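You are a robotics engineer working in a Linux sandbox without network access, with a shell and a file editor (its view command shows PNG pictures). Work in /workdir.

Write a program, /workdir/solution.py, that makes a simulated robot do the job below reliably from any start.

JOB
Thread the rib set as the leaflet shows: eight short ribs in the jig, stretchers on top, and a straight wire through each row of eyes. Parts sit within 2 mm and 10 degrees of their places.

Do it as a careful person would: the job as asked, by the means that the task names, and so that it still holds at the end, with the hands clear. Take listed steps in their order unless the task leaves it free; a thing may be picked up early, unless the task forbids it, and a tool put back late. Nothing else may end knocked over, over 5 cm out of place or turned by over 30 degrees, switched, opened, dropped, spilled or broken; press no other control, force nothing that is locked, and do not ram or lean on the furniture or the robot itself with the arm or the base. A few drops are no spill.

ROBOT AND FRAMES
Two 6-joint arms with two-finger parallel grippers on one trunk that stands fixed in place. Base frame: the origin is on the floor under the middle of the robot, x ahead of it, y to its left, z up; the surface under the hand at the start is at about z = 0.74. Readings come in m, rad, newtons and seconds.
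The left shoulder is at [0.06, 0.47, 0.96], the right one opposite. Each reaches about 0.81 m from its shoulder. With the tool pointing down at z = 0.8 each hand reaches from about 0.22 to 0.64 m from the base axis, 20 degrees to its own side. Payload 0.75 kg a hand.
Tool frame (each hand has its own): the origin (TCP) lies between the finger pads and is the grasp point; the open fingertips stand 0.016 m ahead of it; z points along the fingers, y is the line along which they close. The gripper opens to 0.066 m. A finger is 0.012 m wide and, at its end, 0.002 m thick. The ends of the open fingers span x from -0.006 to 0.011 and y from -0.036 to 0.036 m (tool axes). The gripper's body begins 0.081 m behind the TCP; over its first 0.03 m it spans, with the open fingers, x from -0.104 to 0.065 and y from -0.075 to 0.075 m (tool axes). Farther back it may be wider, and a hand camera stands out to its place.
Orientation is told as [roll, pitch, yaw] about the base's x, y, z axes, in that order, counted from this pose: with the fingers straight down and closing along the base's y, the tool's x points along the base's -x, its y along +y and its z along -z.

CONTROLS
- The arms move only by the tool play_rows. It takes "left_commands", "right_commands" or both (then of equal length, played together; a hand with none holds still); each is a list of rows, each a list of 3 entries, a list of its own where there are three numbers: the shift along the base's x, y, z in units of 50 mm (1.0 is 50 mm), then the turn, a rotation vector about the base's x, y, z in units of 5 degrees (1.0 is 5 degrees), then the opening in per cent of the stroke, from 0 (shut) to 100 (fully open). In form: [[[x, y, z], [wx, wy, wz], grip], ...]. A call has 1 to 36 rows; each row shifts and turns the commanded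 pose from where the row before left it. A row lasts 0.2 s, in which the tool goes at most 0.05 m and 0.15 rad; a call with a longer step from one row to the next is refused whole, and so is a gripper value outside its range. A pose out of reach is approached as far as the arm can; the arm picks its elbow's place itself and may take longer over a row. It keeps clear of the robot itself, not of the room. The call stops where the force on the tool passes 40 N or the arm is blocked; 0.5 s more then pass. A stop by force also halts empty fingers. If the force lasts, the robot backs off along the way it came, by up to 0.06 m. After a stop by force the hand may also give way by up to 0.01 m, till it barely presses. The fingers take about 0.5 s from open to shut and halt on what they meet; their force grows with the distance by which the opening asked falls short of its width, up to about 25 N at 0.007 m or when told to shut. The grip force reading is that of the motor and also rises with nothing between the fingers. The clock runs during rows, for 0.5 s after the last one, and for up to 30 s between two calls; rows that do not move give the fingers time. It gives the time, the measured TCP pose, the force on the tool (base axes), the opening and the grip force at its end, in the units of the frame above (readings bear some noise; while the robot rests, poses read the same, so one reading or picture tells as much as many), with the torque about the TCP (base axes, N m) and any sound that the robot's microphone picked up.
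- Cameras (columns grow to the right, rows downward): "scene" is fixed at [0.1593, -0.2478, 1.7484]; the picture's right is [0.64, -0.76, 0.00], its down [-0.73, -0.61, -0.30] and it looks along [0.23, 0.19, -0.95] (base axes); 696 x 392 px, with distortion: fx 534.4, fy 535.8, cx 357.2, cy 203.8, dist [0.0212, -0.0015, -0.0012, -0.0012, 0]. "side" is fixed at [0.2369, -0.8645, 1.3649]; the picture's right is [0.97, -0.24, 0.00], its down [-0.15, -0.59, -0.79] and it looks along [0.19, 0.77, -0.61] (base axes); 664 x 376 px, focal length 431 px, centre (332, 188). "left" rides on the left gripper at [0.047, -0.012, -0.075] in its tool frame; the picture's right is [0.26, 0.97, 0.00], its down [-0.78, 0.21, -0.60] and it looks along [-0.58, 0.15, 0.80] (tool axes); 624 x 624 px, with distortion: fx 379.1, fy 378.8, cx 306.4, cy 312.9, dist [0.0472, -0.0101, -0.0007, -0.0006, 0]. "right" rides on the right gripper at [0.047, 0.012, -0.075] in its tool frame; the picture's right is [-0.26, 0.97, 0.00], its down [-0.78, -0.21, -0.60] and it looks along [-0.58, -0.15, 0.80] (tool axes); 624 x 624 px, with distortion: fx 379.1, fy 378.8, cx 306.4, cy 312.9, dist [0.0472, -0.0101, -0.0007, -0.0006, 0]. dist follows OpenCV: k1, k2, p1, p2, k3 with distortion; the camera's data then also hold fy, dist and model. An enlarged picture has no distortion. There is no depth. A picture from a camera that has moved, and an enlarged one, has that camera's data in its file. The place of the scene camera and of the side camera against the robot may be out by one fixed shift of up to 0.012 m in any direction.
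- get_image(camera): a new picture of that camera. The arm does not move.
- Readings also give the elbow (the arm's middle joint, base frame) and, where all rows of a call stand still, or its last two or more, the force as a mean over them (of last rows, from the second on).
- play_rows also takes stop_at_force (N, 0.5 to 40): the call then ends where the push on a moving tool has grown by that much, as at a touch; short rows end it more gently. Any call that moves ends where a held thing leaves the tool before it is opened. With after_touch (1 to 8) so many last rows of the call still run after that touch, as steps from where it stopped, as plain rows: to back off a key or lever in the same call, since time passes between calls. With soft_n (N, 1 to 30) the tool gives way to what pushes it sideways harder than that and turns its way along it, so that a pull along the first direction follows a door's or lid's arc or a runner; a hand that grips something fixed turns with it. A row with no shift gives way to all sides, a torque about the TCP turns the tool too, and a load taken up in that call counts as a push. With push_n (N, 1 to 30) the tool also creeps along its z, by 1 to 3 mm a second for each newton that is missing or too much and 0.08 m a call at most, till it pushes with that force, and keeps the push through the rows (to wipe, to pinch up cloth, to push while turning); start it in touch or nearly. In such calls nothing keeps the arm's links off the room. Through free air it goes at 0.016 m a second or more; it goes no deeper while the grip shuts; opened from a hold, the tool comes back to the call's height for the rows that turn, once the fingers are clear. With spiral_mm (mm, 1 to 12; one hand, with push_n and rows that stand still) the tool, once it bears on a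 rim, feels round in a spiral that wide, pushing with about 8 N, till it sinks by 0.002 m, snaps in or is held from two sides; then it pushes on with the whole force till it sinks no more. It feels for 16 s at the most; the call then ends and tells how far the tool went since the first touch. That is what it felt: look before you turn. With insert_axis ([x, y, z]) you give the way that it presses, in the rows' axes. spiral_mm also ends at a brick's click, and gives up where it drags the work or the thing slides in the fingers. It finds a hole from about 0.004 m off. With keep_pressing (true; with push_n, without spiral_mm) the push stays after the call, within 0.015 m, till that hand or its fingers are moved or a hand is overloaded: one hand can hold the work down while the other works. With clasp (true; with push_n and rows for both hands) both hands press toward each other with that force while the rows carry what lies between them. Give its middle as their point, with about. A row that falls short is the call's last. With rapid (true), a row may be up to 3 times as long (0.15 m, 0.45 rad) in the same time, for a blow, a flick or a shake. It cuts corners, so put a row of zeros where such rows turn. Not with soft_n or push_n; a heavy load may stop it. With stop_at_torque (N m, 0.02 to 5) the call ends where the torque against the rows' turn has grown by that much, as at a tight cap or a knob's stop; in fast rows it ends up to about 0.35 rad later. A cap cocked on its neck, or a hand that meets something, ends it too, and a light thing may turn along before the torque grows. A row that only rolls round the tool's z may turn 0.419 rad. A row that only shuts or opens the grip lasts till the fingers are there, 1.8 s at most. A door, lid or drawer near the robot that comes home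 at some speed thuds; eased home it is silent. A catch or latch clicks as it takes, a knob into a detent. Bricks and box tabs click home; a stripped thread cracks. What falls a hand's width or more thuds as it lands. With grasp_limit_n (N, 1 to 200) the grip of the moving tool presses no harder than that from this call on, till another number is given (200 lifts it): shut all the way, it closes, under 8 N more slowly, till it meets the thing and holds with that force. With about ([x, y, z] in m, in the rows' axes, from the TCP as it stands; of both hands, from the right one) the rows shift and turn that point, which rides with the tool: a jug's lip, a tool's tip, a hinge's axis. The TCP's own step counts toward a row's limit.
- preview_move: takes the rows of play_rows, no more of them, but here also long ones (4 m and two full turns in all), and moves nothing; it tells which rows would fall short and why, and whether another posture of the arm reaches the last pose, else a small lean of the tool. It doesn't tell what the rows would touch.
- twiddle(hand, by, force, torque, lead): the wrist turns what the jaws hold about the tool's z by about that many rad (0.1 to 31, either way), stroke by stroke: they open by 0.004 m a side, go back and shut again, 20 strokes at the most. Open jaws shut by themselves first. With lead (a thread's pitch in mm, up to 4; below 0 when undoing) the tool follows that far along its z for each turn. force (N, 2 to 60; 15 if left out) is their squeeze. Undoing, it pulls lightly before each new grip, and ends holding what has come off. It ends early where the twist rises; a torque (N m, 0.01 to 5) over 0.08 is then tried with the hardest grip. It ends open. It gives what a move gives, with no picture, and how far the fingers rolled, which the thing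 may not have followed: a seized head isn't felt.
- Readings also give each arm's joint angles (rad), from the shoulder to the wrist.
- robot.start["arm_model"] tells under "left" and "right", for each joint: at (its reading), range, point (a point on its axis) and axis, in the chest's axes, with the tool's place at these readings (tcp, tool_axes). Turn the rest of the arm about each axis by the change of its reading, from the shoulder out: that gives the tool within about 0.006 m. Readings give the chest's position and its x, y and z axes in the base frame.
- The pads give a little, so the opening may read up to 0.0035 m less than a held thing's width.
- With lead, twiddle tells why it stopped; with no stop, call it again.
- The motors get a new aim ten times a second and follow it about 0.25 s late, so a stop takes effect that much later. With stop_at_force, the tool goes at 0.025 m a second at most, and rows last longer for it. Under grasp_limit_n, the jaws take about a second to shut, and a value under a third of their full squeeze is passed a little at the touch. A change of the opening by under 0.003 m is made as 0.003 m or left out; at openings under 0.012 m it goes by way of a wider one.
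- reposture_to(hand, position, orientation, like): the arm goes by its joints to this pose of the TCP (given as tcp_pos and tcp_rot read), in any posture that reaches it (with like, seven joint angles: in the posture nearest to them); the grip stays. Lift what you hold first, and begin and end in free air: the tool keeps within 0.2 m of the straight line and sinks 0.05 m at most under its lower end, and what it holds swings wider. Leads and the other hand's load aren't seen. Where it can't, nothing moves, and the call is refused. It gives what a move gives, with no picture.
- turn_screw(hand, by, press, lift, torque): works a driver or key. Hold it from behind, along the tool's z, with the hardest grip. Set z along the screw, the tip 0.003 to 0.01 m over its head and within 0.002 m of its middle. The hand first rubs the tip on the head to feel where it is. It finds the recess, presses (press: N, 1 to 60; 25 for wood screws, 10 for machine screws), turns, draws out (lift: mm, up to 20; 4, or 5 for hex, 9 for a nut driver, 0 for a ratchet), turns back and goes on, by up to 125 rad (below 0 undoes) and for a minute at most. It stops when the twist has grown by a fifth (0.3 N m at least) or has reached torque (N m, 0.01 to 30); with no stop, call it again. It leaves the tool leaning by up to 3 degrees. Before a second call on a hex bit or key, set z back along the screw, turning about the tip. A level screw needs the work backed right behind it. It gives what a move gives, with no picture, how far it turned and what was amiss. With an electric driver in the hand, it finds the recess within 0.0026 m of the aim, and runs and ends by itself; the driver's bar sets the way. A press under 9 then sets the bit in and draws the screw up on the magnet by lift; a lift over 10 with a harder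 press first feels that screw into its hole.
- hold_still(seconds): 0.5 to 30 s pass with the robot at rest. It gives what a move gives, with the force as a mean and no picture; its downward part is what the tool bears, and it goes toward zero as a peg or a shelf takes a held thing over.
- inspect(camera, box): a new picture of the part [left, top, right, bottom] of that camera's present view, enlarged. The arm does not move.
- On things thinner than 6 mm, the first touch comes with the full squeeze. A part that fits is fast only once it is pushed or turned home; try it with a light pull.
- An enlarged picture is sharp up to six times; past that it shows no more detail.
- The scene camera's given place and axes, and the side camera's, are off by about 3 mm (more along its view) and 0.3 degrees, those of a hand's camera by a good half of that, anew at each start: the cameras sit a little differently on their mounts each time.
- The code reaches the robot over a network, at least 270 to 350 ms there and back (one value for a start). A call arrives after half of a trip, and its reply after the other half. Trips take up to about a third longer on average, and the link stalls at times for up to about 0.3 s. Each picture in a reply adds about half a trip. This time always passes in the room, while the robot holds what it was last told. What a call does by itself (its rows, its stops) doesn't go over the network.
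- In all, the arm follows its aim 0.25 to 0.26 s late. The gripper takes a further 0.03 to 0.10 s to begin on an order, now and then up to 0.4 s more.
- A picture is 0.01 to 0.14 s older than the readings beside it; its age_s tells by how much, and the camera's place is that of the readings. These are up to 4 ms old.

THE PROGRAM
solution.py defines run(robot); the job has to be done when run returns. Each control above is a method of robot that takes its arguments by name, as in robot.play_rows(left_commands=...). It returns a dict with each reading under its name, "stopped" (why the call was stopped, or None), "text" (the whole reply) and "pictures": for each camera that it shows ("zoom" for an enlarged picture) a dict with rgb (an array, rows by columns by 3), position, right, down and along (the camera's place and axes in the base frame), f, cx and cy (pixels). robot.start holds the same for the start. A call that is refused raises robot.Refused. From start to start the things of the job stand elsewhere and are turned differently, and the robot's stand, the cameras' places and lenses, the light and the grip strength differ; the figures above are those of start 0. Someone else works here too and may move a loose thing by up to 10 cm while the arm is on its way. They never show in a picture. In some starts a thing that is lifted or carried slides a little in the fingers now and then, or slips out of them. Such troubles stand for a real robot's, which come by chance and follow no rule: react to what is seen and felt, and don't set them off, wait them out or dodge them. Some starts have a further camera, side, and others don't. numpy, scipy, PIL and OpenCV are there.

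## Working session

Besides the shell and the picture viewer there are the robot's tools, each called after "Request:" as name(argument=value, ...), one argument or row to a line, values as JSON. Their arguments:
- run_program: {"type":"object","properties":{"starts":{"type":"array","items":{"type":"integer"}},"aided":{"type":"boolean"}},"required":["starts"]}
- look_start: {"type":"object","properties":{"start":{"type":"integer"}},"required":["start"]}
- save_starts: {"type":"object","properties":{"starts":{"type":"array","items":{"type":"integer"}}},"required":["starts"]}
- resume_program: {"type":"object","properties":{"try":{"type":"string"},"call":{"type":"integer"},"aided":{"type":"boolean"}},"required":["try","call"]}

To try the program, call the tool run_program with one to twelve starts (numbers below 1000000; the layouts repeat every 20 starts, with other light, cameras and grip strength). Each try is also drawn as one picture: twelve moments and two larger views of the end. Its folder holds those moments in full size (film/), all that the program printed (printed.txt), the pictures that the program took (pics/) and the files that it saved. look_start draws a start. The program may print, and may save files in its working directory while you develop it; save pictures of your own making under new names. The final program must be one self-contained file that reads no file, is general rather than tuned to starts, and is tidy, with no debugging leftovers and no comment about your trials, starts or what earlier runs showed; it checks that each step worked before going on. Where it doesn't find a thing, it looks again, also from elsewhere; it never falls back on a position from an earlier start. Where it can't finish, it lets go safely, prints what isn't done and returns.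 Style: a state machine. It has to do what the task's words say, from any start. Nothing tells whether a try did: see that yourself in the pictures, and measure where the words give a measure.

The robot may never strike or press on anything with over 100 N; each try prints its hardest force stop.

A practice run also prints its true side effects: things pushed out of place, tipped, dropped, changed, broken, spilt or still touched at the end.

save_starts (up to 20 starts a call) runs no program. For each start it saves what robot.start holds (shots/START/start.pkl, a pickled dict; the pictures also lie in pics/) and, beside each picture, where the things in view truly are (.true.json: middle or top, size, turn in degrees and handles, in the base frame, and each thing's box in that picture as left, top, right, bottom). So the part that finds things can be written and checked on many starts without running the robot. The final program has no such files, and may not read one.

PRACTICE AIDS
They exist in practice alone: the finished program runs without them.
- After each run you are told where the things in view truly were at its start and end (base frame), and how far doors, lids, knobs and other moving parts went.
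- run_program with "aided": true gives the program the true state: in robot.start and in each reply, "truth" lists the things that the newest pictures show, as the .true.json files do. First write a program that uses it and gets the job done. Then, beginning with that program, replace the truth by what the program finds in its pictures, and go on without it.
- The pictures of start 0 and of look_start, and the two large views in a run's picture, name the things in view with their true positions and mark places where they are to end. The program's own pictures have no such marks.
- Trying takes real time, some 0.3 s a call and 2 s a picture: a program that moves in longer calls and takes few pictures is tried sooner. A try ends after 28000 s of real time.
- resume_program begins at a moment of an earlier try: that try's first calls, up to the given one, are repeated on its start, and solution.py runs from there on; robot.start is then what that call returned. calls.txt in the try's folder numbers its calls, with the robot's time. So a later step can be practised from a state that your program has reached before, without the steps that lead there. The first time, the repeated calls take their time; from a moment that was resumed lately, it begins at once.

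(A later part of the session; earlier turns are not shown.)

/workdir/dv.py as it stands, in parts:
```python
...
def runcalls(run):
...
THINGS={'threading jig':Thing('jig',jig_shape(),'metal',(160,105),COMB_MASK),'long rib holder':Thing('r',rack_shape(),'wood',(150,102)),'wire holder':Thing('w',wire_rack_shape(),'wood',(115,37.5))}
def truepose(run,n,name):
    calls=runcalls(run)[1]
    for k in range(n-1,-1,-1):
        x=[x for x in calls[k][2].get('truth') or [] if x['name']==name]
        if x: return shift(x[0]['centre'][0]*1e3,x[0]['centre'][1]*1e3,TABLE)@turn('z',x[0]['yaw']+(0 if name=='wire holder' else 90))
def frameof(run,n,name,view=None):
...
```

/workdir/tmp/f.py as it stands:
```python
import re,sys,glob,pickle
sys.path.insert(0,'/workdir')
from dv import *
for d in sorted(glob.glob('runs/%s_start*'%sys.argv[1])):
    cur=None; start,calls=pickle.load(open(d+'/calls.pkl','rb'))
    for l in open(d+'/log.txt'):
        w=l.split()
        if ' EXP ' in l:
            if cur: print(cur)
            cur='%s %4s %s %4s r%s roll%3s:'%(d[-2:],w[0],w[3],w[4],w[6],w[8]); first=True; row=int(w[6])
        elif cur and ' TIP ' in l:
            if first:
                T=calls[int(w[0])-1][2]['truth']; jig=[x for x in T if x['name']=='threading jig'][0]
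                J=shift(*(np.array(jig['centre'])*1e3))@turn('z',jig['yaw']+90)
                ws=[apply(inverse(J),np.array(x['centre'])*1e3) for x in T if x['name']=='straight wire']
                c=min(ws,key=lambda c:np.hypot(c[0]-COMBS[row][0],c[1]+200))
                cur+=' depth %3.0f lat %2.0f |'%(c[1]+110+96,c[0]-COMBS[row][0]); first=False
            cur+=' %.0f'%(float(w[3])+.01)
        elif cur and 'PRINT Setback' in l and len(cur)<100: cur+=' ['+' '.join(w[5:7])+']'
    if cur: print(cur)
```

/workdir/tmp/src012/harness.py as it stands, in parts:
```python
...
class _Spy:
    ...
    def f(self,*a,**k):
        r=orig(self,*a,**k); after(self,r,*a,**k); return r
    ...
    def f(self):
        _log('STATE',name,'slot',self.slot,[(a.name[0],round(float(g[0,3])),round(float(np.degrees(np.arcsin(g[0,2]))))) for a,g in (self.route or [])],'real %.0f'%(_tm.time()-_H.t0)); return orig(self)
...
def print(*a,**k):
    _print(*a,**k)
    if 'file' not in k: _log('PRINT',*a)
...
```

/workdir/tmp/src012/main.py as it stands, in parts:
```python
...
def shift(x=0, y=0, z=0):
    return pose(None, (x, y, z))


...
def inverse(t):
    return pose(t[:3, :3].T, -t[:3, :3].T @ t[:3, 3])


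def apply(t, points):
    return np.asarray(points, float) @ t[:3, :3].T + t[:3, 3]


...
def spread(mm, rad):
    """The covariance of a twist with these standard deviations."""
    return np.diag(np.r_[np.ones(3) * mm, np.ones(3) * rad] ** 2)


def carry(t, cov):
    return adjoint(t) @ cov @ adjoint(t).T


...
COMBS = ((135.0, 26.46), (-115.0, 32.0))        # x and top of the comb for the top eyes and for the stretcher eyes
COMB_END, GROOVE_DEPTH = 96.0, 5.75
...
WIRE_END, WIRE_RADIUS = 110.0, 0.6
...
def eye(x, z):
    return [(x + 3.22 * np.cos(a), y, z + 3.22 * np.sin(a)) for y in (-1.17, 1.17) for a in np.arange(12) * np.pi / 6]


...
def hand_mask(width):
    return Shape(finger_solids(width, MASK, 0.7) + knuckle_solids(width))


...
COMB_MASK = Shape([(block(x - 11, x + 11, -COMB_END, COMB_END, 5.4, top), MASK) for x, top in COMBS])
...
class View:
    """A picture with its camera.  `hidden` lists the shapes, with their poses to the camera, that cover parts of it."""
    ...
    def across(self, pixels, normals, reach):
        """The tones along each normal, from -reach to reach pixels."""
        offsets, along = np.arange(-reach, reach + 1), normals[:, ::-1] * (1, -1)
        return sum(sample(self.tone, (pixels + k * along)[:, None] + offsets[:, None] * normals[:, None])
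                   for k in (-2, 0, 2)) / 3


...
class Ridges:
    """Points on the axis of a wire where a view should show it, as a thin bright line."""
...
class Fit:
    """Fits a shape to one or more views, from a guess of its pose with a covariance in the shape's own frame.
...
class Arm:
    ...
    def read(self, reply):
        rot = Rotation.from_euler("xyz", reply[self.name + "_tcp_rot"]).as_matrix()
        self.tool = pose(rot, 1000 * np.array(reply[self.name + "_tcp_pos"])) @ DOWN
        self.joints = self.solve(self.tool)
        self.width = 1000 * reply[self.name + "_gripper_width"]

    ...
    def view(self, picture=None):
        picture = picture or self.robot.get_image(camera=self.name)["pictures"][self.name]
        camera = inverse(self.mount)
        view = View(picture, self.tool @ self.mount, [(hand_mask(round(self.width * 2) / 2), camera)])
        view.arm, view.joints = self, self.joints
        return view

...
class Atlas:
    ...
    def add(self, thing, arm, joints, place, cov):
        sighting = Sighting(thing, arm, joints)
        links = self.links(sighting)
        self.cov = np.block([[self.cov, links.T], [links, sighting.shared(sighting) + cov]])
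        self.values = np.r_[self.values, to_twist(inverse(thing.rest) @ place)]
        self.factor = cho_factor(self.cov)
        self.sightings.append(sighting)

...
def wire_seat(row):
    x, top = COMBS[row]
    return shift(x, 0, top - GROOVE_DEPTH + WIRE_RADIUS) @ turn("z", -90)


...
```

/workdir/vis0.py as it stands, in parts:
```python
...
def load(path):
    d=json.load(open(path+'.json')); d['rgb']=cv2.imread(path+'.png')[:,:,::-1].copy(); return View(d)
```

```bash
cd /workdir; cat > tmp/wcollect2.py <<'EOF'
from dv import *
import sys,re
out=[]
for d in sorted(glob.glob('runs/012_start*')+glob.glob('runs/011_start*')):
    run=os.path.basename(d); L=open(d+'/log.txt').read().split('\n'); last=[]; 
    for l in L:
        if 'sight jig ok' in l: last=(last+[int(l.split()[0])])[-2:]
        elif ' WATCH ' in l:
            g=list(last); sights=[]
            for n in g:
                try: v,fr,f=frameof(run,n,'threading jig')
                except Exception as e: print(run,n,e); continue
                if f.share>.55: sights.append((n,v,fr,v.arm.side))
            if len(sights)<2: print('skip',run,g); continue
            P=truepose(run,g[0],'threading jig'); calls=runcalls(run)[1]
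            T=[c[2]['truth'] for c in calls[:g[-1]] if c[2].get('truth')][-1]
            ws=[apply(inverse(P),np.array(x['centre'])*1e3) for x in T if x['name']=='straight wire']
            cam=inverse(sights[0][2])[:3,3]; row=0 if cam[0]>0 else 1
            ws=[w for w in ws if abs(w[0]-COMBS[row][0])<15 and abs(w[1])<130]
            if not ws: print('nowire',run,g); continue
            out.append((run,[(n,v.rgb,{k:getattr(v,k) for k in('f','centre','dist','place')},v.hidden[0],fr) for n,v,fr,_ in sights],ws[0],row,sights[0][3],l))
            print(run,g,row,np.round(ws[0],1),l[12:],flush=True)
for o in out:
    for k,x in enumerate(o[1]): o[1][k]=x[:3]+(x[3][1],)+x[4:]
pickle.dump(out,open('tmp/jviews.pkl','wb'))
EOF
time python3 - < tmp/wcollect2.py
```

```text
011_start13 [220, 222] 0 [136.  -91.   25.5]   WATCH r False [-17.06   1.22  13.18 202.26  -0.25  -4.01]
011_start13 [229, 231] 0 [136.  -91.   25.5]   WATCH r False [-17.29   1.24  13.38 202.03  -0.19  -3.81]
011_start13 [238, 240] 0 [136.  -91.   25.5]   WATCH r False [-17.29   1.26  13.35 202.05  -0.21  -3.69]
011_start13 [247, 249] 0 [136.  -91.   25.5]   WATCH r False [-17.53   1.26  13.38 201.8   -0.19  -3.77]
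011_start13 [256, 258] 0 [136.  -91.   25.5]   WATCH r False [-17.28   1.2   13.32 202.04  -0.19  -3.9 ]
011_start13 [265, 267] 0 [136.  -91.   25.5]   WATCH r False [-17.28   1.25  13.21 202.05  -0.24  -3.89]
011_start13 [274, 276] 0 [136.  -91.   25.5]   WATCH r False [-17.27   1.24  13.29 202.06  -0.21  -3.85]
011_start13 [283, 285] 0 [136.  -91.   25.5]   WATCH r False [-17.26   1.25  13.43 202.06  -0.18  -3.78]
011_start13 [292, 294] 0 [136.  -91.   25.5]   WATCH r False [-17.26   1.26  13.35 202.07  -0.24  -3.73]
011_start13 [301, 303] 0 [136.  -91.   25.5]   WATCH r False [-17.25   1.27  13.34 202.07  -0.21  -3.86]
011_start14 [219, 221] 0 [135.  -94.   21.5]   WATCH r True [-14.8    0.05   0.67 205.2   -0.29   0.14]
011_start14 [229, 231] 0 [135.   -5.   21.5]   WATCH l True [-105.75    0.05    0.    114.25    0.12    0.  ]
011_start14 [237, 239] 0 [135.   -2.   21.5]   WATCH l True [-109.5     0.23    0.24  110.5    -0.01   -0.41]
011_start14 [265, 267] 1 [-115.   -92.    26.5]   WATCH r True [-17.71  -0.29   0.45 202.29   0.39   0.2 ]
011_start14 [275, 277] 1 [-115.    -4.    26.5]   WATCH l True [-106.75   -0.29    0.5   113.25    0.33    0.33]
011_start14 [287, 289] 1 [-115.     1.    26.5]   WATCH l True [-112.      0.07    0.32  108.      0.1     0.9 ]
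011_start14 [294, 296] 1 [-115.     1.    26.5]   WATCH r True [-110.      0.05    0.16  110.      0.23    0.25]
011_start14 [300, 302] 1 [-115.     1.    26.5]   WATCH l True [-112.      0.13    0.26  108.     -0.04    1.55]
011_start14 [307, 309] 1 [-115.     1.    26.5]   WATCH r True [-109.99    0.2     0.5   110.01    0.28    0.26]
011_start14 [313, 315] 1 [-115.     1.    26.5]   WATCH l True [-111.74    0.14    0.31  108.26   -0.03    1.66]
011_start14 [320, 322] 1 [-115.     1.    26.5]   WATCH r True [-109.99    0.07    0.35  110.01    0.22    0.16]
011_start14 [326, 328] 1 [-115.     1.    26.5]   WATCH l True [-111.73    0.11    0.27  108.26    0.02    2.34]
011_start14 [333, 335] 1 [-115.     1.    26.5]   WATCH r True [-109.99    0.05    0.18  110.01    0.24    0.25]
011_start14 [339, 341] 1 [-115.     1.    26.5]   WATCH l True [-111.98    0.14    0.32  108.01    0.1     1.88]
011_start14 [346, 348] 1 [-115.     1.    26.5]   WATCH r True [-110.23    0.06    0.34  109.77    0.31    0.36]
011_start14 [352, 354] 1 [-115.     1.    26.5]   WATCH l True [-111.98    0.12    0.29  108.01    0.19    2.55]
011_start14 [359, 361] 1 [-115.     1.    26.5]   WATCH r True [-109.98    0.07    0.34  110.02    0.29    0.31]
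011_start14 [365, 367] 1 [-115.     1.    26.5]   WATCH l True [-111.97    0.12    0.25  108.02   -0.03    1.72]
011_start14 [372, 374] 1 [-115.     1.    26.5]   WATCH r True [-110.23    0.1     0.22  109.77    0.28    0.3 ]
011_start14 [378, 380] 1 [-115.     1.    26.5]   WATCH l True [-111.97    0.12    0.28  108.02    0.21    1.8 ]
011_start14 [385, 387] 1 [-115.     1.    26.5]   WATCH r True [-109.97    0.03    0.5   110.03    0.25    0.22]
011_start14 [391, 393] 1 [-115.     1.    26.5]   WATCH l True [-111.97    0.13    0.32  108.03    0.06    1.9 ]
011_start14 [398, 400] 1 [-115.     1.    26.5]   WATCH r True [-109.97    0.02    0.03  110.03    0.28    0.31]
011_start14 [404, 406] 1 [-115.     1.    26.5]   WATCH l True [-111.97    0.12    0.25  108.03    0.18    2.22]
011_start14 [411, 413] 1 [-115.     1.    26.5]   WATCH r True [-109.96    0.12    0.26  110.04    0.35    0.42]
011_start14 [417, 419] 1 [-115.     1.    26.5]   WATCH l True [-111.96    0.13    0.26  108.03    0.22    2.2 ]
011_start14 [424, 426] 1 [-115.     1.    26.5]   WATCH r True [-109.96    0.15    0.63  110.04    0.3     0.34]
011_start14 [430, 432] 1 [-115.     1.    26.5]   WATCH l True [-111.71    0.14    0.25  108.29   -0.04    2.13]
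011_start14 [437, 439] 1 [-115.     1.    26.5]   WATCH r True [-110.21    0.1     0.02  109.79    0.3     0.34]
011_start14 [443, 445] 1 [-115.     1.    26.5]   WATCH l True [-111.95    0.12    0.17  108.04    0.04    2.33]
011_start14 [450, 452] 1 [-115.     1.    26.5]   WATCH r True [-110.2     0.07    0.02  109.79    0.27    0.3 ]
011_start14 [456, 458] 1 [-115.     1.    26.5]   WATCH l True [-111.95    0.11    0.25  108.04    0.05    2.27]
011_start14 [463, 465] 1 [-115.     1.    26.5]   WATCH r True [-110.2     0.04    0.36  109.8     0.28    0.28]
011_start14 [469, 471] 1 [-115.     1.    26.5]   WATCH l True [-111.95    0.16    0.21  108.04    0.19    1.79]
011_start14 [476, 478] 1 [-115.     1.    26.5]   WATCH r True [-109.95    0.09    0.21  110.05    0.26    0.28]
011_start14 [482, 484] 1 [-115.     1.    26.5]   WATCH l True [-111.95    0.14    0.26  108.04    0.12    2.13]
011_start14 [489, 491] 1 [-115.     1.    26.5]   WATCH r True [-109.95    0.15    0.7   110.05    0.26    0.25]
011_start14 [495, 497] 1 [-115.     0.    26.5]   WATCH l True [-111.44    0.06    0.24  108.55   -0.06    1.9 ]
011_start14 [502, 504] 1 [-115.     0.    26.5]   WATCH r True [-108.69   -0.06    0.38  111.31    0.31    0.27]
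011_start14 [508, 510] 1 [-115.    -1.    26.5]   WATCH l True [-110.19    0.28    0.32  109.81    0.3     1.87]
011_start15 [343, 346] 0 [135.  -91.   21.5]   WATCH r True [-18.97   0.26   0.47 201.03   0.18   0.52]
011_start15 [354, 356] 0 [135.   -4.   21.5]   WATCH l True [-105.     -0.11    0.1   115.      0.32   -0.11]
011_start15 [364, 366] 0 [135.    3.   21.5]   WATCH l True [-114.25    0.41    0.13  105.74    0.19    2.37]
011_start15 [371, 373] 0 [135.    3.   21.5]   WATCH r True [-111.5     0.12   -0.29  108.49   -0.28    0.23]
011_start15 [385, 387] 0 [135.    0.   21.5]   WATCH l True [-110.      0.15   -0.02  110.     -0.02    0.52]
011_start15 [416, 418] 1 [-115.   -88.    26.5]   WATCH r True [-21.41   0.25   0.41 198.59   0.21   0.27]
011_start15 [425, 427] 1 [-115.    -3.    26.5]   WATCH l True [-107.75   -0.14    0.26  112.25   -0.23    0.56]
011_start15 [435, 437] 1 [-115.    -1.    26.5]   WATCH l True [-109.5    -0.31    0.28  110.5    -0.25    1.39]
011_start16 [226, 228] 0 [135.  -90.   21.5]   WATCH r True [-19.55  -0.21   0.11 200.45  -0.4    0.14]
011_start16 [236, 238] 0 [135.   -3.   21.5]   WATCH l True [-108.25    0.11    0.08  111.75    0.17    0.5 ]
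011_start16 [246, 248] 0 [135.   -1.   21.5]   WATCH l True [-109.5     0.21    0.08  110.5     0.47    1.34]
011_start16 [275, 277] 1 [-115.   -89.    26.5]   WATCH r True [-19.87  -0.13   0.25 200.13   0.58   0.39]
011_start16 [285, 287] 1 [-115.    -4.    26.5]   WATCH l True [-107.25    0.14    0.44  112.75    0.09    0.99]
011_start16 [295, 297] 1 [-115.    -1.    26.5]   WATCH l True [-110.75    0.16    0.27  109.25    0.22    0.72]
011_start18 [183, 185] 0 [135.  -92.   21.5]   WATCH r True [-17.02   0.24   0.17 202.98  -0.38   0.26]
011_start18 [193, 195] 0 [135.   -4.   21.5]   WATCH l True [-107.      0.07    0.01  113.      0.14    0.14]
011_start18 [203, 205] 0 [135.    0.   21.5]   WATCH l True [-110.5     0.3     0.09  109.5     0.14    0.3 ]
011_start18 [233, 235] 1 [-115.   -89.    26.5]   WATCH r True [-19.86   0.18   0.3  200.14  -0.61   0.37]
011_start18 [243, 245] 1 [-115.    -3.    26.5]   WATCH l True [-108.25   -0.03    0.32  111.75    0.02    0.28]
011_start18 [255, 257] 1 [-115.     0.    26.5]   WATCH l True [-110.75   -0.1     0.26  109.25    0.12   -0.16]
011_start19 [208, 210] 0 [135.  -90.   22.5]   WATCH r False [-25.1   -0.98   0.05 194.84  -0.2   -4.79]
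011_start19 [217, 220] 0 [135.  -90.   22.5]   WATCH r False [-26.14   2.32  -3.54 193.81  -2.45  -3.99]
011_start19 [227, 230] 0 [135.  -90.   22.5]   WATCH r False [-25.87   2.51  -2.27 194.05  -2.61  -5.07]
011_start19 [237, 240] 0 [135.  -90.   22.5]   WATCH r False [-23.4    2.84   8.27 195.65  -2.85 -11.34]
011_start19 [247, 250] 0 [135.  -90.   22.5]   WATCH r False [-18.11   3.95  24.71 197.02  -3.59 -20.67]
011_start19 [257, 260] 0 [135.  -90.   22.5]   WATCH r False [-18.09   3.91  24.8  196.99  -3.59 -20.82]
011_start19 [267, 270] 0 [135.  -90.   22.5]   WATCH r False [-17.84   3.92  24.77 197.25  -3.61 -20.82]
011_start19 [277, 280] 0 [135.  -90.   22.5]   WATCH r False [-18.09   3.94  24.77 196.98  -3.56 -20.94]
011_start19 [287, 290] 0 [135.  -90.   22.5]   WATCH r False [-17.58   3.96  24.79 197.49  -3.64 -20.9 ]
011_start19 [297, 300] 0 [135.  -90.   22.5]   WATCH r False [-17.84   3.94  24.74 197.27  -3.64 -20.77]
011_start21 [198, 200] 0 [135.  -93.   21.5]   WATCH r True [-16.49  -0.1    0.14 203.51   0.43   0.63]
011_start21 [208, 210] 0 [135.   -5.   21.5]   WATCH l True [-105.75   -0.06    0.09  114.25   -0.      0.38]
011_start21 [216, 218] 0 [135.   -1.   21.5]   WATCH l True [-110.     -0.03    0.04  110.      0.17    0.45]
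011_start21 [244, 246] 1 [-115.   -91.    26.5]   WATCH r True [-18.57   0.13   0.33 201.43   0.03   0.32]
011_start21 [254, 256] 1 [-115.    -4.    26.5]   WATCH l True [-107.75    0.3     0.32  112.25    0.02    1.27]
011_start21 [264, 266] 1 [-115.     0.    26.5]   WATCH l True [-111.     -0.03    0.35  109.      0.16    0.57]
011_start23 [216, 218] 0 [135.  -88.   21.5]   WATCH r True [-21.29   0.19   0.4  198.71   0.36   0.42]
011_start23 [225, 227] 0 [135.   -4.   21.5]   WATCH l True [-106.5     0.02   -0.05  113.5     0.1     0.17]
011_start23 [233, 235] 0 [135.   -1.   21.5]   WATCH l True [-109.75    0.05    0.    110.25   -0.07    0.73]
011_start23 [263, 265] 1 [-115.   -88.    26.5]   WATCH r True [-20.66  -0.06   0.27 199.34  -0.18   0.44]
011_start23 [272, 274] 1 [-115.    -4.    26.5]   WATCH l True [-107.25   -0.29    0.34  112.75   -0.07   -0.26]
011_start23 [282, 284] 1 [-115.    -1.    26.5]   WATCH l True [-109.74   -0.22    0.32  110.25   -0.19    1.22]
012_start26 [409, 411] 0 [135.  -90.   21.5]   WATCH r True [-18.9   -0.27   0.23 201.1    0.09   0.1 ]
012_start26 [420, 423] 0 [135.   -4.   21.5]   WATCH l True [-106.23   -0.23    0.15  113.77    0.24    0.6 ]
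012_start26 [432, 435] 0 [135.    0.   21.5]   WATCH l True [-110.28   -0.4     0.    109.72    0.27    1.25]
012_start26 [438, 440] 0 [135.    0.   21.5]   WATCH r True [-109.3    -0.29    0.    110.7     0.36    0.3 ]
012_start26 [588, 590] 1 [-115.   -92.    26.5]   WATCH r True [-18.4   -0.22   0.4  201.6    0.58   0.37]
012_start26 [603, 605] 1 [-115.   -81.    26.5]   WATCH r True [-28.95   0.31   0.57 191.05  -0.78   0.42]
012_start26 [618, 620] 1 [-115.   -70.    26.5]   WATCH r True [-40.03   0.35   0.84 179.96  -0.63   0.22]
012_start26 [627, 629] 1 [-115.    -3.    26.5]   WATCH l True [-107.1     0.24    0.42  112.9    -0.01    1.46]
012_start26 [639, 641] 1 [-115.     2.    26.5]   WATCH l True [-111.87    0.05    0.27  108.12   -0.45    2.45]
012_start26 [644, 646] 1 [-115.     2.    26.5]   WATCH r True [-111.5     0.42    1.13  108.5     0.35    0.22]
012_start26 [652, 654] 1 [-115.     2.    26.5]   WATCH r True [-111.58    0.15    0.74  108.42    0.34    0.13]
012_start26 [662, 664] 1 [-115.     0.    26.5]   WATCH l True [-110.     -0.09    0.41  110.      0.07   -0.05]
012_start26 [667, 669] 1 [-115.     0.    26.5]   WATCH r True [-110.14    0.01    0.62  109.85    0.31    0.13]
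012_start27 [411, 413] 0 [135.  -91.   21.5]   WATCH r True [-18.77   0.07  -0.25 201.22  -0.66   0.67]
012_start27 [421, 423] 0 [135.   -4.   21.5]   WATCH l True [-106.12   -0.09   -0.08  113.88    0.07    0.11]
012_start27 [435, 437] 0 [135.    2.   21.5]   WATCH l True [-111.72    0.17    0.08  108.27    0.4     0.69]
012_start27 [440, 442] 0 [135.    2.   21.5]   WATCH r True [-110.75    0.     -0.39  109.25    0.3     0.01]
012_start27 [448, 450] 0 [135.    2.   21.5]   WATCH r True [-110.89    0.04    0.08  109.11    0.31   -0.01]
012_start27 [456, 458] 0 [135.    2.   21.5]   WATCH l True [-111.66    0.15   -0.02  108.34    0.36    0.47]
012_start27 [461, 463] 0 [135.    2.   21.5]   WATCH r True [-110.81    0.01   -0.26  109.19    0.3    -0.01]
012_start27 [469, 471] 0 [135.    1.   21.5]   WATCH r True [-110.64    0.11    0.5   109.36    0.28    0.08]
012_start27 [475, 477] 0 [135.    1.   21.5]   WATCH l True [-111.01    0.31   -0.05  108.99    0.33    0.72]
012_start27 [480, 482] 0 [135.    1.   21.5]   WATCH r True [-110.16    0.18   -0.32  109.84    0.19    0.07]
012_start27 [623, 625] 1 [-115.   -91.    26.5]   WATCH r True [-18.4   -0.04   0.48 201.6   -0.6    0.35]
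012_start27 [633, 635] 1 [-115.    -4.    26.5]   WATCH l True [-105.47   -0.43    0.38  114.53   -0.1    -0.63]
012_start27 [643, 645] 1 [-115.     1.    26.5]   WATCH l True [-110.8    -0.18    0.25  109.2     0.04    0.06]
012_start27 [648, 650] 1 [-115.     1.    26.5]   WATCH r True [-110.7    -0.43    1.62  109.3     0.13    0.29]
012_start28 [407, 409] 0 [134.2 -93.1  21.5]   WATCH r True [-17.02  -0.05   0.35 202.98  -0.17   0.43]
012_start28 [417, 420] 0 [134.9  -2.3  21.5]   WATCH l True [-108.1     0.07    0.4   111.9    -0.13    0.23]
012_start28 [428, 430] 0 [134.9  -2.3  21.5]   WATCH l True [-108.53    0.03    0.31  111.47   -0.15    0.69]
012_start28 [433, 435] 0 [134.9  -2.3  21.5]   WATCH r True [-108.55    0.23    0.8   111.45   -0.08    0.07]
012_start28 [440, 443] 0 [134.5  -0.3  21.5]   WATCH l True [-110.41   -0.01    0.23  109.59    0.04    0.58]
012_start28 [447, 449] 0 [134.5  -0.3  21.5]   WATCH l True [-110.89    0.04    0.31  109.11   -0.21    1.22]
012_start28 [452, 454] 0 [134.5  -0.3  21.5]   WATCH r True [-110.16    0.14   -0.39  109.84   -0.1     0.08]
012_start28 [627, 629] 1 [-116.   -89.8   26.5]   WATCH r True [-20.27  -0.35   0.63 199.73  -0.2    0.29]
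012_start28 [636, 638] 1 [-115.3   -4.1   26.5]   WATCH l True [-106.6    -0.43    0.75  113.4    -0.53    1.42]
012_start28 [648, 650] 1 [-115.1    0.    26.5]   WATCH l True [-110.49   -0.24    0.45  109.49   -0.83    3.14]
012_start28 [653, 655] 1 [-115.1    0.    26.5]   WATCH r True [-109.88    0.19   -1.12  110.11   -0.21    0.65]
012_start29 [369, 371] 0 [135.  -90.   21.5]   WATCH r True [-20.03   0.31   0.26 199.97   0.03   0.26]
012_start29 [378, 380] 0 [135.   -3.   21.5]   WATCH l True [-106.97   -0.09   -0.02  113.02   -0.04    0.52]
012_start29 [386, 388] 0 [135.   -1.   21.5]   WATCH l True [-109.7    -0.25    0.08  110.3     0.46    0.64]
012_start29 [391, 393] 0 [135.   -1.   21.5]   WATCH r True [-109.1    -0.39    0.08  110.9     0.38    0.06]
012_start29 [586, 588] 1 [-115.   -87.    26.5]   WATCH r True [-22.53   0.18   0.22 197.47  -0.2    0.22]
012_start29 [609, 611] 1 [-115.     7.    26.5]   WATCH l True [-116.88   -0.08   -0.32  102.85    5.03    9.4 ]
012_start29 [614, 616] 1 [-115.     7.    26.5]   WATCH r True [-116.54   -4.13   -8.15  103.22    0.64    1.01]
012_start29 [622, 624] 1 [-115.     6.    26.5]   WATCH r True [-116.02    0.33    0.59  103.98    0.35    0.34]
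012_start29 [630, 632] 1 [-115.     1.    26.5]   WATCH l True [-110.9     0.06    0.32  109.1     0.35    0.32]
skip 012_start29 [635, 637]
012_start31 [539, 541] 0 [135.  -89.   21.5]   WATCH r True [-20.78   0.05   0.4  199.22   0.32   0.28]
012_start31 [548, 551] 0 [135.   -3.   21.5]   WATCH l True [-106.25    0.14    0.12  113.75   -0.22    0.13]
012_start31 [557, 559] 0 [135.   -2.   21.5]   WATCH l True [-107.4     0.11    0.25  112.6    -0.28   -0.44]
012_start31 [562, 564] 0 [135.   -2.   21.5]   WATCH r True [-107.05    0.19    1.23  112.95   -0.13   -0.05]
012_start31 [569, 572] 0 [135.   -1.   21.5]   WATCH l True [-108.22    0.1     0.08  111.78   -0.29   -0.07]
012_start31 [582, 584] 0 [135.    0.   21.5]   WATCH l True [-109.17    0.12    0.19  110.83   -0.25   -0.66]
012_start31 [587, 589] 0 [135.    0.   21.5]   WATCH r True [-109.32    0.17    0.85  110.68   -0.06   -0.12]
012_start31 [772, 774] 1 [-115.   -87.    26.5]   WATCH r True [-21.52   0.03   0.29 198.48  -0.46   0.34]
012_start31 [781, 783] 1 [-115.    -4.    26.5]   WATCH l True [-105.35   -0.11    0.52  114.65   -0.16    1.38]
012_start31 [791, 793] 1 [-115.     1.    26.5]   WATCH l True [-109.77   -0.01    0.27  110.22   -0.1     2.75]
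012_start31 [796, 798] 1 [-115.     1.    26.5]   WATCH r True [-109.76   -0.02    0.28  110.23    0.45    0.35]
012_start32 [449, 451] 0 [135.  -92.   21.5]   WATCH r True [-17.15  -0.18   0.65 202.85  -0.07  -0.02]
012_start32 [459, 461] 0 [135.   -4.   21.5]   WATCH l True [-106.25   -0.34    0.22  113.75    0.21    0.18]
012_start32 [467, 469] 0 [135.    0.   21.5]   WATCH l True [-110.78   -0.14    0.05  109.22    0.05    1.39]
012_start32 [472, 474] 0 [135.    0.   21.5]   WATCH r True [-109.29    0.01   -1.17  110.7     0.2     0.16]
012_start32 [614, 616] 1 [-115.   -75.    30.5]   WATCH r False [-35.04   1.17   3.6  184.95  -0.53   4.18]
012_start32 [626, 628] 1 [-115.   -75.    30.5]   WATCH r False [-35.07   1.18   3.69 184.92  -0.5    4.23]
012_start32 [638, 640] 1 [-115.   -75.    30.5]   WATCH r False [-34.97   1.21   3.74 185.03  -0.49   4.26]
012_start32 [650, 652] 1 [-115.   -75.    30.5]   WATCH r False [-34.99   1.2    3.77 185.    -0.49   4.22]
012_start32 [662, 664] 1 [-115.   -75.    30.5]   WATCH r False [-34.89   1.17   3.93 185.1   -0.47   4.19]
012_start32 [674, 676] 1 [-115.   -75.    30.5]   WATCH r False [-35.54   1.32   3.94 184.45  -0.47   4.29]
012_start32 [686, 688] 1 [-115.   -75.    30.5]   WATCH r False [-34.94   1.2    3.77 185.05  -0.49   4.26]
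012_start32 [698, 700] 1 [-115.   -75.    30.5]   WATCH r False [-35.09   1.2    3.77 184.9   -0.49   4.29]
012_start32 [710, 712] 1 [-115.   -75.    30.5]   WATCH r False [-35.12   1.19   3.8  184.87  -0.49   4.24]
012_start32 [722, 724] 1 [-115.   -75.    30.5]   WATCH r False [-34.89   1.18   3.68 185.1   -0.48   4.29]
012_start32 [734, 736] 1 [-115.   -75.    30.5]   WATCH r False [-35.04   1.18   3.7  184.95  -0.48   4.23]
012_start32 [746, 748] 1 [-115.   -75.    30.5]   WATCH r False [-34.94   1.21   3.6  185.05  -0.48   4.33]
012_start32 [758, 760] 1 [-115.   -75.    30.5]   WATCH r False [-35.09   1.2    3.7  184.9   -0.49   4.28]
012_start32 [770, 772] 1 [-115.   -75.    30.5]   WATCH r False [-34.99   1.23   3.65 185.    -0.49   4.24]
012_start32 [782, 784] 1 [-115.   -75.    30.5]   WATCH r False [-35.02   1.18   3.56 184.97  -0.48   4.32]
012_start32 [794, 796] 1 [-115.   -75.    30.5]   WATCH r False [-35.05   1.12   3.71 184.95  -0.49   4.24]
012_start32 [806, 808] 1 [-115.   -75.    30.5]   WATCH r False [-35.07   1.18   3.63 184.92  -0.47   4.24]
012_start32 [818, 820] 1 [-115.   -75.    30.5]   WATCH r False [-35.22   1.13   3.69 184.77  -0.47   4.23]
012_start32 [830, 832] 1 [-115.   -75.    30.5]   WATCH r False [-34.87   1.15   3.56 185.12  -0.49   4.25]
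012_start33 [364, 366] 0 [135.  -91.   21.5]   WATCH r True [-18.9    0.25   0.18 201.1   -0.03   0.34]
012_start33 [374, 376] 0 [135.   -2.   21.5]   WATCH l True [-107.85   -0.1    -0.08  112.15    0.01    0.21]
012_start33 [386, 388] 0 [135.    1.   21.5]   WATCH l True [-111.12    0.21    0.07  108.87    0.13    0.74]
012_start33 [391, 393] 0 [135.    1.   21.5]   WATCH r True [-111.02   -0.1    -0.52  108.98   -0.2     0.02]
012_start33 [537, 539] 1 [-115.   -91.    26.5]   WATCH r True [-18.4    0.17   0.19 201.6   -0.41   0.31]
012_start33 [547, 549] 1 [-115.    -5.    26.5]   WATCH l True [-104.87   -0.3     0.64  115.13   -0.04   -0.27]
012_start33 [555, 557] 1 [-115.     0.    26.5]   WATCH l True [-109.72   -0.14    0.54  110.28    0.15    0.56]
012_start33 [560, 562] 1 [-115.     0.    26.5]   WATCH r True [-109.49   -0.09    0.35  110.51    0.17    0.21]
012_start34 [463, 465] 0 [135.  -92.   21.5]   WATCH r True [-17.28   0.16   0.43 202.72  -0.32  -0.11]
012_start34 [473, 475] 0 [135.   -4.   21.5]   WATCH l True [-105.6    -0.28    0.29  114.4    -0.09    0.54]
012_start34 [481, 483] 0 [135.   -1.   21.5]   WATCH l True [-109.3     0.14    0.38  110.7     0.3     1.15]
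skip 012_start34 [486, 488]
012_start34 [642, 644] 1 [-115.   -91.    26.5]   WATCH r True [-19.4    0.13   0.43 200.59  -0.45   0.34]
012_start34 [652, 654] 1 [-115.    -3.    26.5]   WATCH l True [-105.73    0.05    0.63  114.27    0.16   -0.34]
012_start34 [660, 662] 1 [-115.     0.    26.5]   WATCH l True [-109.8     0.17    0.47  110.2    -0.18    1.2 ]
012_start34 [665, 667] 1 [-115.     0.    26.5]   WATCH r True [-109.57    0.53    1.16  110.43   -0.02    0.14]
012_start35 [359, 361] 0 [135.  -94.   21.5]   WATCH r True [-16.52  -0.28   0.46 203.48   0.39   0.55]
012_start35 [369, 371] 0 [135.   -3.   21.5]   WATCH l True [-107.88    0.2     0.07  112.12    0.1     0.42]
012_start35 [377, 379] 0 [135.   -1.   21.5]   WATCH l True [-108.53    0.13    0.16  111.47    0.19    0.43]
012_start35 [382, 384] 0 [135.   -1.   21.5]   WATCH r True [-108.17    0.13    1.41  111.82    0.21    0.12]
012_start35 [389, 391] 0 [135.    0.   21.5]   WATCH l True [-110.48    0.11    0.01  109.52    0.41   -0.08]
012_start35 [395, 397] 0 [135.    0.   21.5]   WATCH l True [-110.35    0.12    0.13  109.65    0.34    0.97]
012_start35 [400, 402] 0 [135.    0.   21.5]   WATCH r True [-109.87    0.06    0.86  110.12    0.28    0.01]
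012_start35 [543, 545] 1 [-114.4  -90.    26.5]   WATCH r True [-19.78   0.38   0.3  200.22  -0.3    0.21]
012_start35 [553, 555] 1 [-114.9   -5.    26.5]   WATCH l True [-105.1    -0.36    0.43  114.9    -0.45    0.91]
012_start35 [563, 565] 1 [-115.     1.    26.5]   WATCH l True [-111.15   -0.31    0.38  108.84   -0.71    2.63]
012_start35 [568, 570] 1 [-115.     1.    26.5]   WATCH r True [-110.91   -0.21   -0.16  109.09    0.25    0.41]
real	2m2.067s
user	3m51.790s
sys	0m4.903s
```

```bash
cd /workdir; cat > tmp/wt2.py <<'EOF'
from dv import *
import main
D=pickle.load(open('tmp/jviews.pkl','rb'))
J=THINGS['threading jig']
def mk(rgb,at,cam):
    v=View(dict(rgb=rgb,f=at['f'][0],fy=at['f'][1],cx=at['centre'][0],cy=at['centre'][1],dist=at['dist']),at['place'],[(hand_mask(66),cam)]); return v
MIX=np.array([0,0,1.])
def strength(self, reach):
    light = self.view.across(self.pixels, self.normals, reach + 13)@MIX
    rows, at = np.arange(len(light))[:, None], np.arange(12, 2 * reach + 15)
    flanks = [light[rows, at + way * self.flank[:, None]] for way in (-1, 1)]
    return light[:, at] - np.maximum(*flanks)
Ridges.strength=strength
def wire_end2(view, place, way, others,level):
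    past = np.arange(-30, 30, 0.25)
    line = Ridges(view, None, place, others, way * (WIRE_END + past))
    if len(line) < 40: return np.nan
    past, bright = past[line.shown], line.strength(1).max(1)
    if level<0: level=np.clip(np.percentile(bright,90)*0.4,0.04,-level)
    last = np.cumsum(np.minimum(bright, 2*level) - level).argmax()
    clear = 10 < last < len(past) - 10 and past[last + 10] - past[last - 10] < 5.5
    return (past[last] - 0.4 if clear else np.nan)
seen=set(); S=[]
for run,views,w,row,side,l in D:
    key=(run,row,side,tuple(np.round(w)))
    if key in seen or w[2]>COMBS[row][1]-4.9: continue
    seen.add(key); S.append((run,[(mk(rgb,at,cam),fr) for n,rgb,at,cam,fr in views],w,row,side,views[0][0]))
print(len(S))
for mix in ((1/3,1/3,1/3),(0,0,1.),(-.5,0,1.5)):
  MIX=np.array(mix); E={k:[] for k in(.05,.07,.1,-.12)}; SH=[];Z=[]
  for run,sights,w,row,side,n in S:
    place=wire_seat(row)@shift(-w[1])
    doubt = carry(shift(-side * COMB_END +w[1]), spread((1, 1, 2), (0.01, 0.03, 0.01)))
    f=Fit(None,sights,place,doubt,[(COMB_MASK,np.eye(4))],Ridges); SH.append(f.share)
    st=-side*np.array([COMB_END-side*w[1],WIRE_END]); Z.append(np.abs(apply(inverse(wire_seat(row))@f.pose,np.outer(st,(1,0,0)))[:,1:]).max())
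    for k in E: E[k].append([wire_end2(v,fr@f.pose,-side,[(COMB_MASK,fr)],k) for v,fr in sights])
  print(mix,'share',np.percentile(SH,[0,5,50]),'off',np.percentile(Z,[50,90,100]))
  for k,e in E.items():
    e=np.array(e); d=e[:,0]-e[:,1]; print('  ',k,np.isnan(e).sum(),'mean %.2f sd %.2f max %.2f | diff sd %.2f max %.2f'%(np.nanmean(e),np.nanstd(e),np.nanmax(np.abs(e)),np.nanstd(d),np.nanmax(np.abs(d))))
EOF
time python3 - < tmp/wt2.py
```

```text
122
(0.3333333333333333, 0.3333333333333333, 0.3333333333333333) share [0.63 0.83 0.98] off [0.35 0.57 1.06]
   0.05 0 mean 0.29 sd 0.61 max 2.10 | diff sd 0.75 max 2.25
   0.07 0 mean 0.12 sd 0.61 max 2.15 | diff sd 0.73 max 2.25
   0.1 0 mean -0.10 sd 0.69 max 5.15 | diff sd 0.84 max 5.00
   -0.12 0 mean -0.20 sd 0.60 max 2.40 | diff sd 0.69 max 2.25
(0, 0, 1.0) share [0.61 0.84 0.99] off [0.35 0.58 0.83]
   0.05 0 mean 0.31 sd 0.60 max 2.10 | diff sd 0.74 max 2.25
   0.07 0 mean 0.16 sd 0.60 max 2.10 | diff sd 0.74 max 2.50
   0.1 0 mean -0.07 sd 0.68 max 4.90 | diff sd 0.83 max 4.75
   -0.12 0 mean -0.17 sd 0.60 max 2.15 | diff sd 0.70 max 2.25
(-0.5, 0, 1.5) share [0.61 0.9  0.99] off [0.34 0.57 0.82]
   0.05 0 mean 0.28 sd 0.60 max 2.10 | diff sd 0.73 max 2.25
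   0.07 0 mean 0.14 sd 0.60 max 1.85 | diff sd 0.72 max 2.25
   0.1 0 mean -0.08 sd 0.62 max 2.65 | diff sd 0.74 max 2.50
   -0.12 0 mean -0.19 sd 0.60 max 2.15 | diff sd 0.69 max 2.25
real	0m10.958s
user	0m18.006s
sys	0m1.375s
```

```bash
cd /workdir; python3 tmp/f.py 012
```

```text
26  281 A  1.5 r0 roll 10: depth   5 lat  4 | 6 4 2 2 1 [wire catches.] 1
26  318 B -1.5 r0 roll 10: depth   6 lat -2 | 1 0 0 0 0 1 0 0 1
26  358 C  1.5 r0 roll 10: depth   8 lat  2 | 5 3 3 [wire catches.] 5
26  391 A    0 r0 roll 10: depth   5 lat  2 | 2 0 0 0 1 0 0 0 0
26  451 A -1.5 r1 roll -5: depth   6 lat -1 | -0 -0 -0 -0 -0 -0 -0 -0 2 -0
26  492 B -1.5 r1 roll -5: depth   4 lat -3 | 4 -0 -0 -0 1 1 -0 1 -1
26  529 C -1.5 r1 roll -5: depth   9 lat  1 | -0 -0 -0 -0 -0 1 -0 -0
26  567 A    0 r1 roll -5: depth   5 lat  1 | -0 -0 -0 -0 -0 -0 1 -0 -0 [wire catches.] [wire catches.]
27  222 C  1.5 r0 roll 25: depth   9 lat  2 | 1 0 0 1 0 0 0 1
27  257 A  1.5 r0 roll 25: depth   5 lat  2 | 2 3 2 2 0 2 3 3 5 6
27  297 B  1.5 r0 roll 25: depth   4 lat  0 | 0 0 0 1 4 4 6 6 4
27  394 A    0 r0 roll 25: depth   5 lat  0 | 0 0 0 0 0 0 0 0 0
27  493 C -1.5 r1 roll -5: depth   8 lat  0 | -0 -0 1 -0 -0 -0 -0 2
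27  533 A  1.5 r1 roll -5: depth   2 lat  3 | 4 2 1 3 2 [wire catches.] 3
27  568 B  1.5 r1 roll -5: depth   4 lat  1 | -0 -0 -0 -0 -0 1 -0 -0 2
27  606 A    0 r1 roll -5: depth   4 lat  0 | -0 -0 -0 -0 -0 -0 -0 -0 1
28  203 A  1.5 r0 roll 15: depth  -7 lat  3 | -4 -6 -12 -15 -15 [wire catches.] -7
28  240 B -1.5 r0 roll 15: depth   7 lat -1 | 2 0 0 0 0 0 0 0 2
28  282 C  1.5 r0 roll 15: depth   1 lat  3 | -5 -6 -5 [wire catches.] 6
28  315 A    0 r0 roll 15: depth  -2 lat  0 | -3 -5 -11 -13 -15 [wire catches.] -5
28  350 A    0 r0 roll 15: depth  -0 lat -1 | -3 -5 -12 -15 [wire catches.] -14
28  388 A    0 r0 roll 15: depth   4 lat -1 | 0 0 0 0 0 0 0 0 0
28  468 A  1.5 r1 roll-10: depth  -4 lat -0 | -3 -6 -12 -15 -16 [wire catches.] -9
28  512 B -1.5 r1 roll-10: depth   5 lat -3 | 4 -0 -0 -0 1 -0 -0 1 2
28  559 C -1.5 r1 roll-10: depth   9 lat -3 | 2 3 4 2 4 2 2 1
28  606 A    0 r1 roll-10: depth   5 lat -1 | -0 -0 1 1 1 1 1 1 1
29  233 C  1.5 r0 roll 10: depth   9 lat  2 | 1 1 0 0 0 0 0 2
29  271 A -1.5 r0 roll 10: depth   8 lat  0 | 0 0 0 0 0 0 0 0 0 0
29  310 B  1.5 r0 roll 10: depth   7 lat  0 | 0 0 0 0 0 0 0 0 4
29  348 A    0 r0 roll 10: depth   8 lat  0 | 0 0 0 0 0 0 0 0 0
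29  404 C -1.5 r1 roll-10: depth   9 lat  0 | -0 -0 -0 1 -0 1 1 1
29  442 A -1.5 r1 roll-10: depth   6 lat -1 | -0 1 -0 -0 -0 2 1 1 1 1
29  487 B -1.5 r1 roll-10: depth   7 lat  0 | -0 1 -0 -0 1 -0 1 1 1
29  530 A    0 r1 roll-10: depth   5 lat  2 | 1 1 1 3 -2 [wire catches.] 1
29  567 A    0 r1 roll-10: depth   6 lat  2 | 3 4 4 2 1 1 -0 -0 -0 [wire is]
31  270 C  1.5 r0 roll 15: depth  -3 lat  2 | -2 -5 -5 [wire catches.] 1
31  305 B -1.5 r0 roll 15: depth   5 lat -3 | 0 0 0 0 0 0 0 0 1
31  344 A  1.5 r0 roll 15: depth   7 lat  2 | 0 0 0 0 0 0 0 0 0 2
31  385 A    0 r0 roll 15: depth   0 lat  1 | -1 -5 -10 -15 -15 [wire catches.] -7
31  421 A    0 r0 roll 15: depth  -2 lat  2 | -2 -5 -11 -14 -13 -15 [wire catches.] -16
31  456 A    0 r0 roll 15: depth   7 lat  1 | 0 0 0 0 1 0 1 [wire catches.] 2
31  522 A    0 r0 roll 15: depth   7 lat -2 | 0 0 0 0 1 0 0 0 0
31  603 C -1.5 r1 roll -5: depth   0 lat -2 | -5 -5 -5 [wire catches.] 1
31  648 B  1.5 r1 roll -5: depth   9 lat -2 | -0 -0 -0 -0 1 1 1 -0 -0
31  698 A  1.5 r1 roll -5: depth   8 lat  0 | -0 -0 -0 -0 -0 -0 1 -0 -0 1
31  751 A    0 r1 roll -5: depth   8 lat -1 | -0 -0 -0 -0 1 1 -0 -0 1
32  279 A  1.5 r0 roll  0: depth   8 lat  1 | 0 0 0 0 0 1 0 0 0 2
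32  320 C  1.5 r0 roll  0: depth   6 lat  1 | 0 0 0 0 0 0 0 3
32  358 B -1.5 r0 roll  0: depth  -4 lat -4 | -1 -9 -13 -16 [wire catches.] -11
32  395 A    0 r0 roll  0: depth  -3 lat  0 | -2 -6 -11 -15 -16 [wire catches.] -13
32  432 A    0 r0 roll  0: depth   5 lat  1 | 0 0 0 0 0 0 0 0 0
32  485 A  1.5 r1 roll-10: depth  15 lat  2 | 3 4 4 4 4 4 4 4 5 6
32  524 C  1.5 r1 roll-10: depth  21 lat  2 | 4 3 4 4 4 4 4 4
32  560 B  1.5 r1 roll-10: depth  20 lat  0 | 4 4 4 4 4 4 4 4 5
32  597 A    0 r1 roll-10: depth  20 lat  1 | 4 4 4 4 4 4 4 4 4 [wire has] [wire has] [wire has] [wire has]
33  227 B  1.5 r0 roll  5: depth   3 lat  0 | 0 0 3 0 [wire catches.] 2
33  264 C -1.5 r0 roll  5: depth   7 lat -1 | 0 0 0 0 0 0 0 2
33  300 A -1.5 r0 roll  5: depth   5 lat  0 | 0 0 0 0 0 0 0 0 0 3
33  344 A    0 r0 roll  5: depth   5 lat  0 | 0 0 0 0 0 0 0 0 0
33  406 B  1.5 r1 roll-10: depth   6 lat  0 | -0 -0 -0 -0 1 -0 1 -0 1
33  444 C -1.5 r1 roll-10: depth   8 lat -1 | -0 -0 1 1 -0 -0 1 1
33  481 A  1.5 r1 roll-10: depth   4 lat  2 | -0 -0 -0 -0 1 -0 -0 -0 -0 1
33  519 A    0 r1 roll-10: depth   5 lat  1 | -0 -0 -0 -0 -0 -0 -0 1 -0
34  338 B -1.5 r0 roll  0: depth   5 lat -1 | 0 0 0 0 0 0 0 0 1
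34  374 A -1.5 r0 roll  0: depth   6 lat  4 | 6 [wire catches.] 5
34  408 C  1.5 r0 roll  0: depth   9 lat  3 | 3 2 0 0 0 0 0 0
34  445 A    0 r0 roll  0: depth   4 lat  1 | 0 0 0 0 0 0 0 0 0
34  502 B  1.5 r1 roll-10: depth   6 lat  0 | -0 -0 -0 1 -0 1 -0 -0 1
34  541 A -1.5 r1 roll-10: depth   5 lat  0 | -0 -0 -0 -0 1 -0 1 1 1 1
34  580 C  1.5 r1 roll-10: depth   8 lat  3 | 3 2 3 4 4 3 3 2
34  621 A    0 r1 roll-10: depth   5 lat  1 | -0 -0 -0 -0 -0 1 -0 -0 -0
35  225 A  1.5 r0 roll 20: depth  -4 lat  3 | -1 -4 -10 -13 -16 -16 [wire catches.] -17
35  261 B  1.5 r0 roll 20: depth  -4 lat  0 | -2 -9 -12 -13 -16 [wire catches.] -17
35  302 C  1.5 r0 roll 20: depth  18 lat  1 | 0 0 0 0 0 0 0 1
35  340 A    0 r0 roll 20: depth   2 lat  1 | 0 0 0 0 0 0 0 0 0
35  413 A  1.5 r1 roll -5: depth  -3 lat  2 | -3 -6 -13 -16 -18 [wire catches.] -11
35  448 B -1.5 r1 roll -5: depth   6 lat -1 | -0 -0 -0 -0 -0 -0 -0 -0 1
35  486 C  1.5 r1 roll -5: depth  10 lat  3 | 3 1 1 2 4 4 4 3
35  525 A    0 r1 roll -5: depth   6 lat  0 | -0 -0 -0 -0 -0 1 1 -0 1
```

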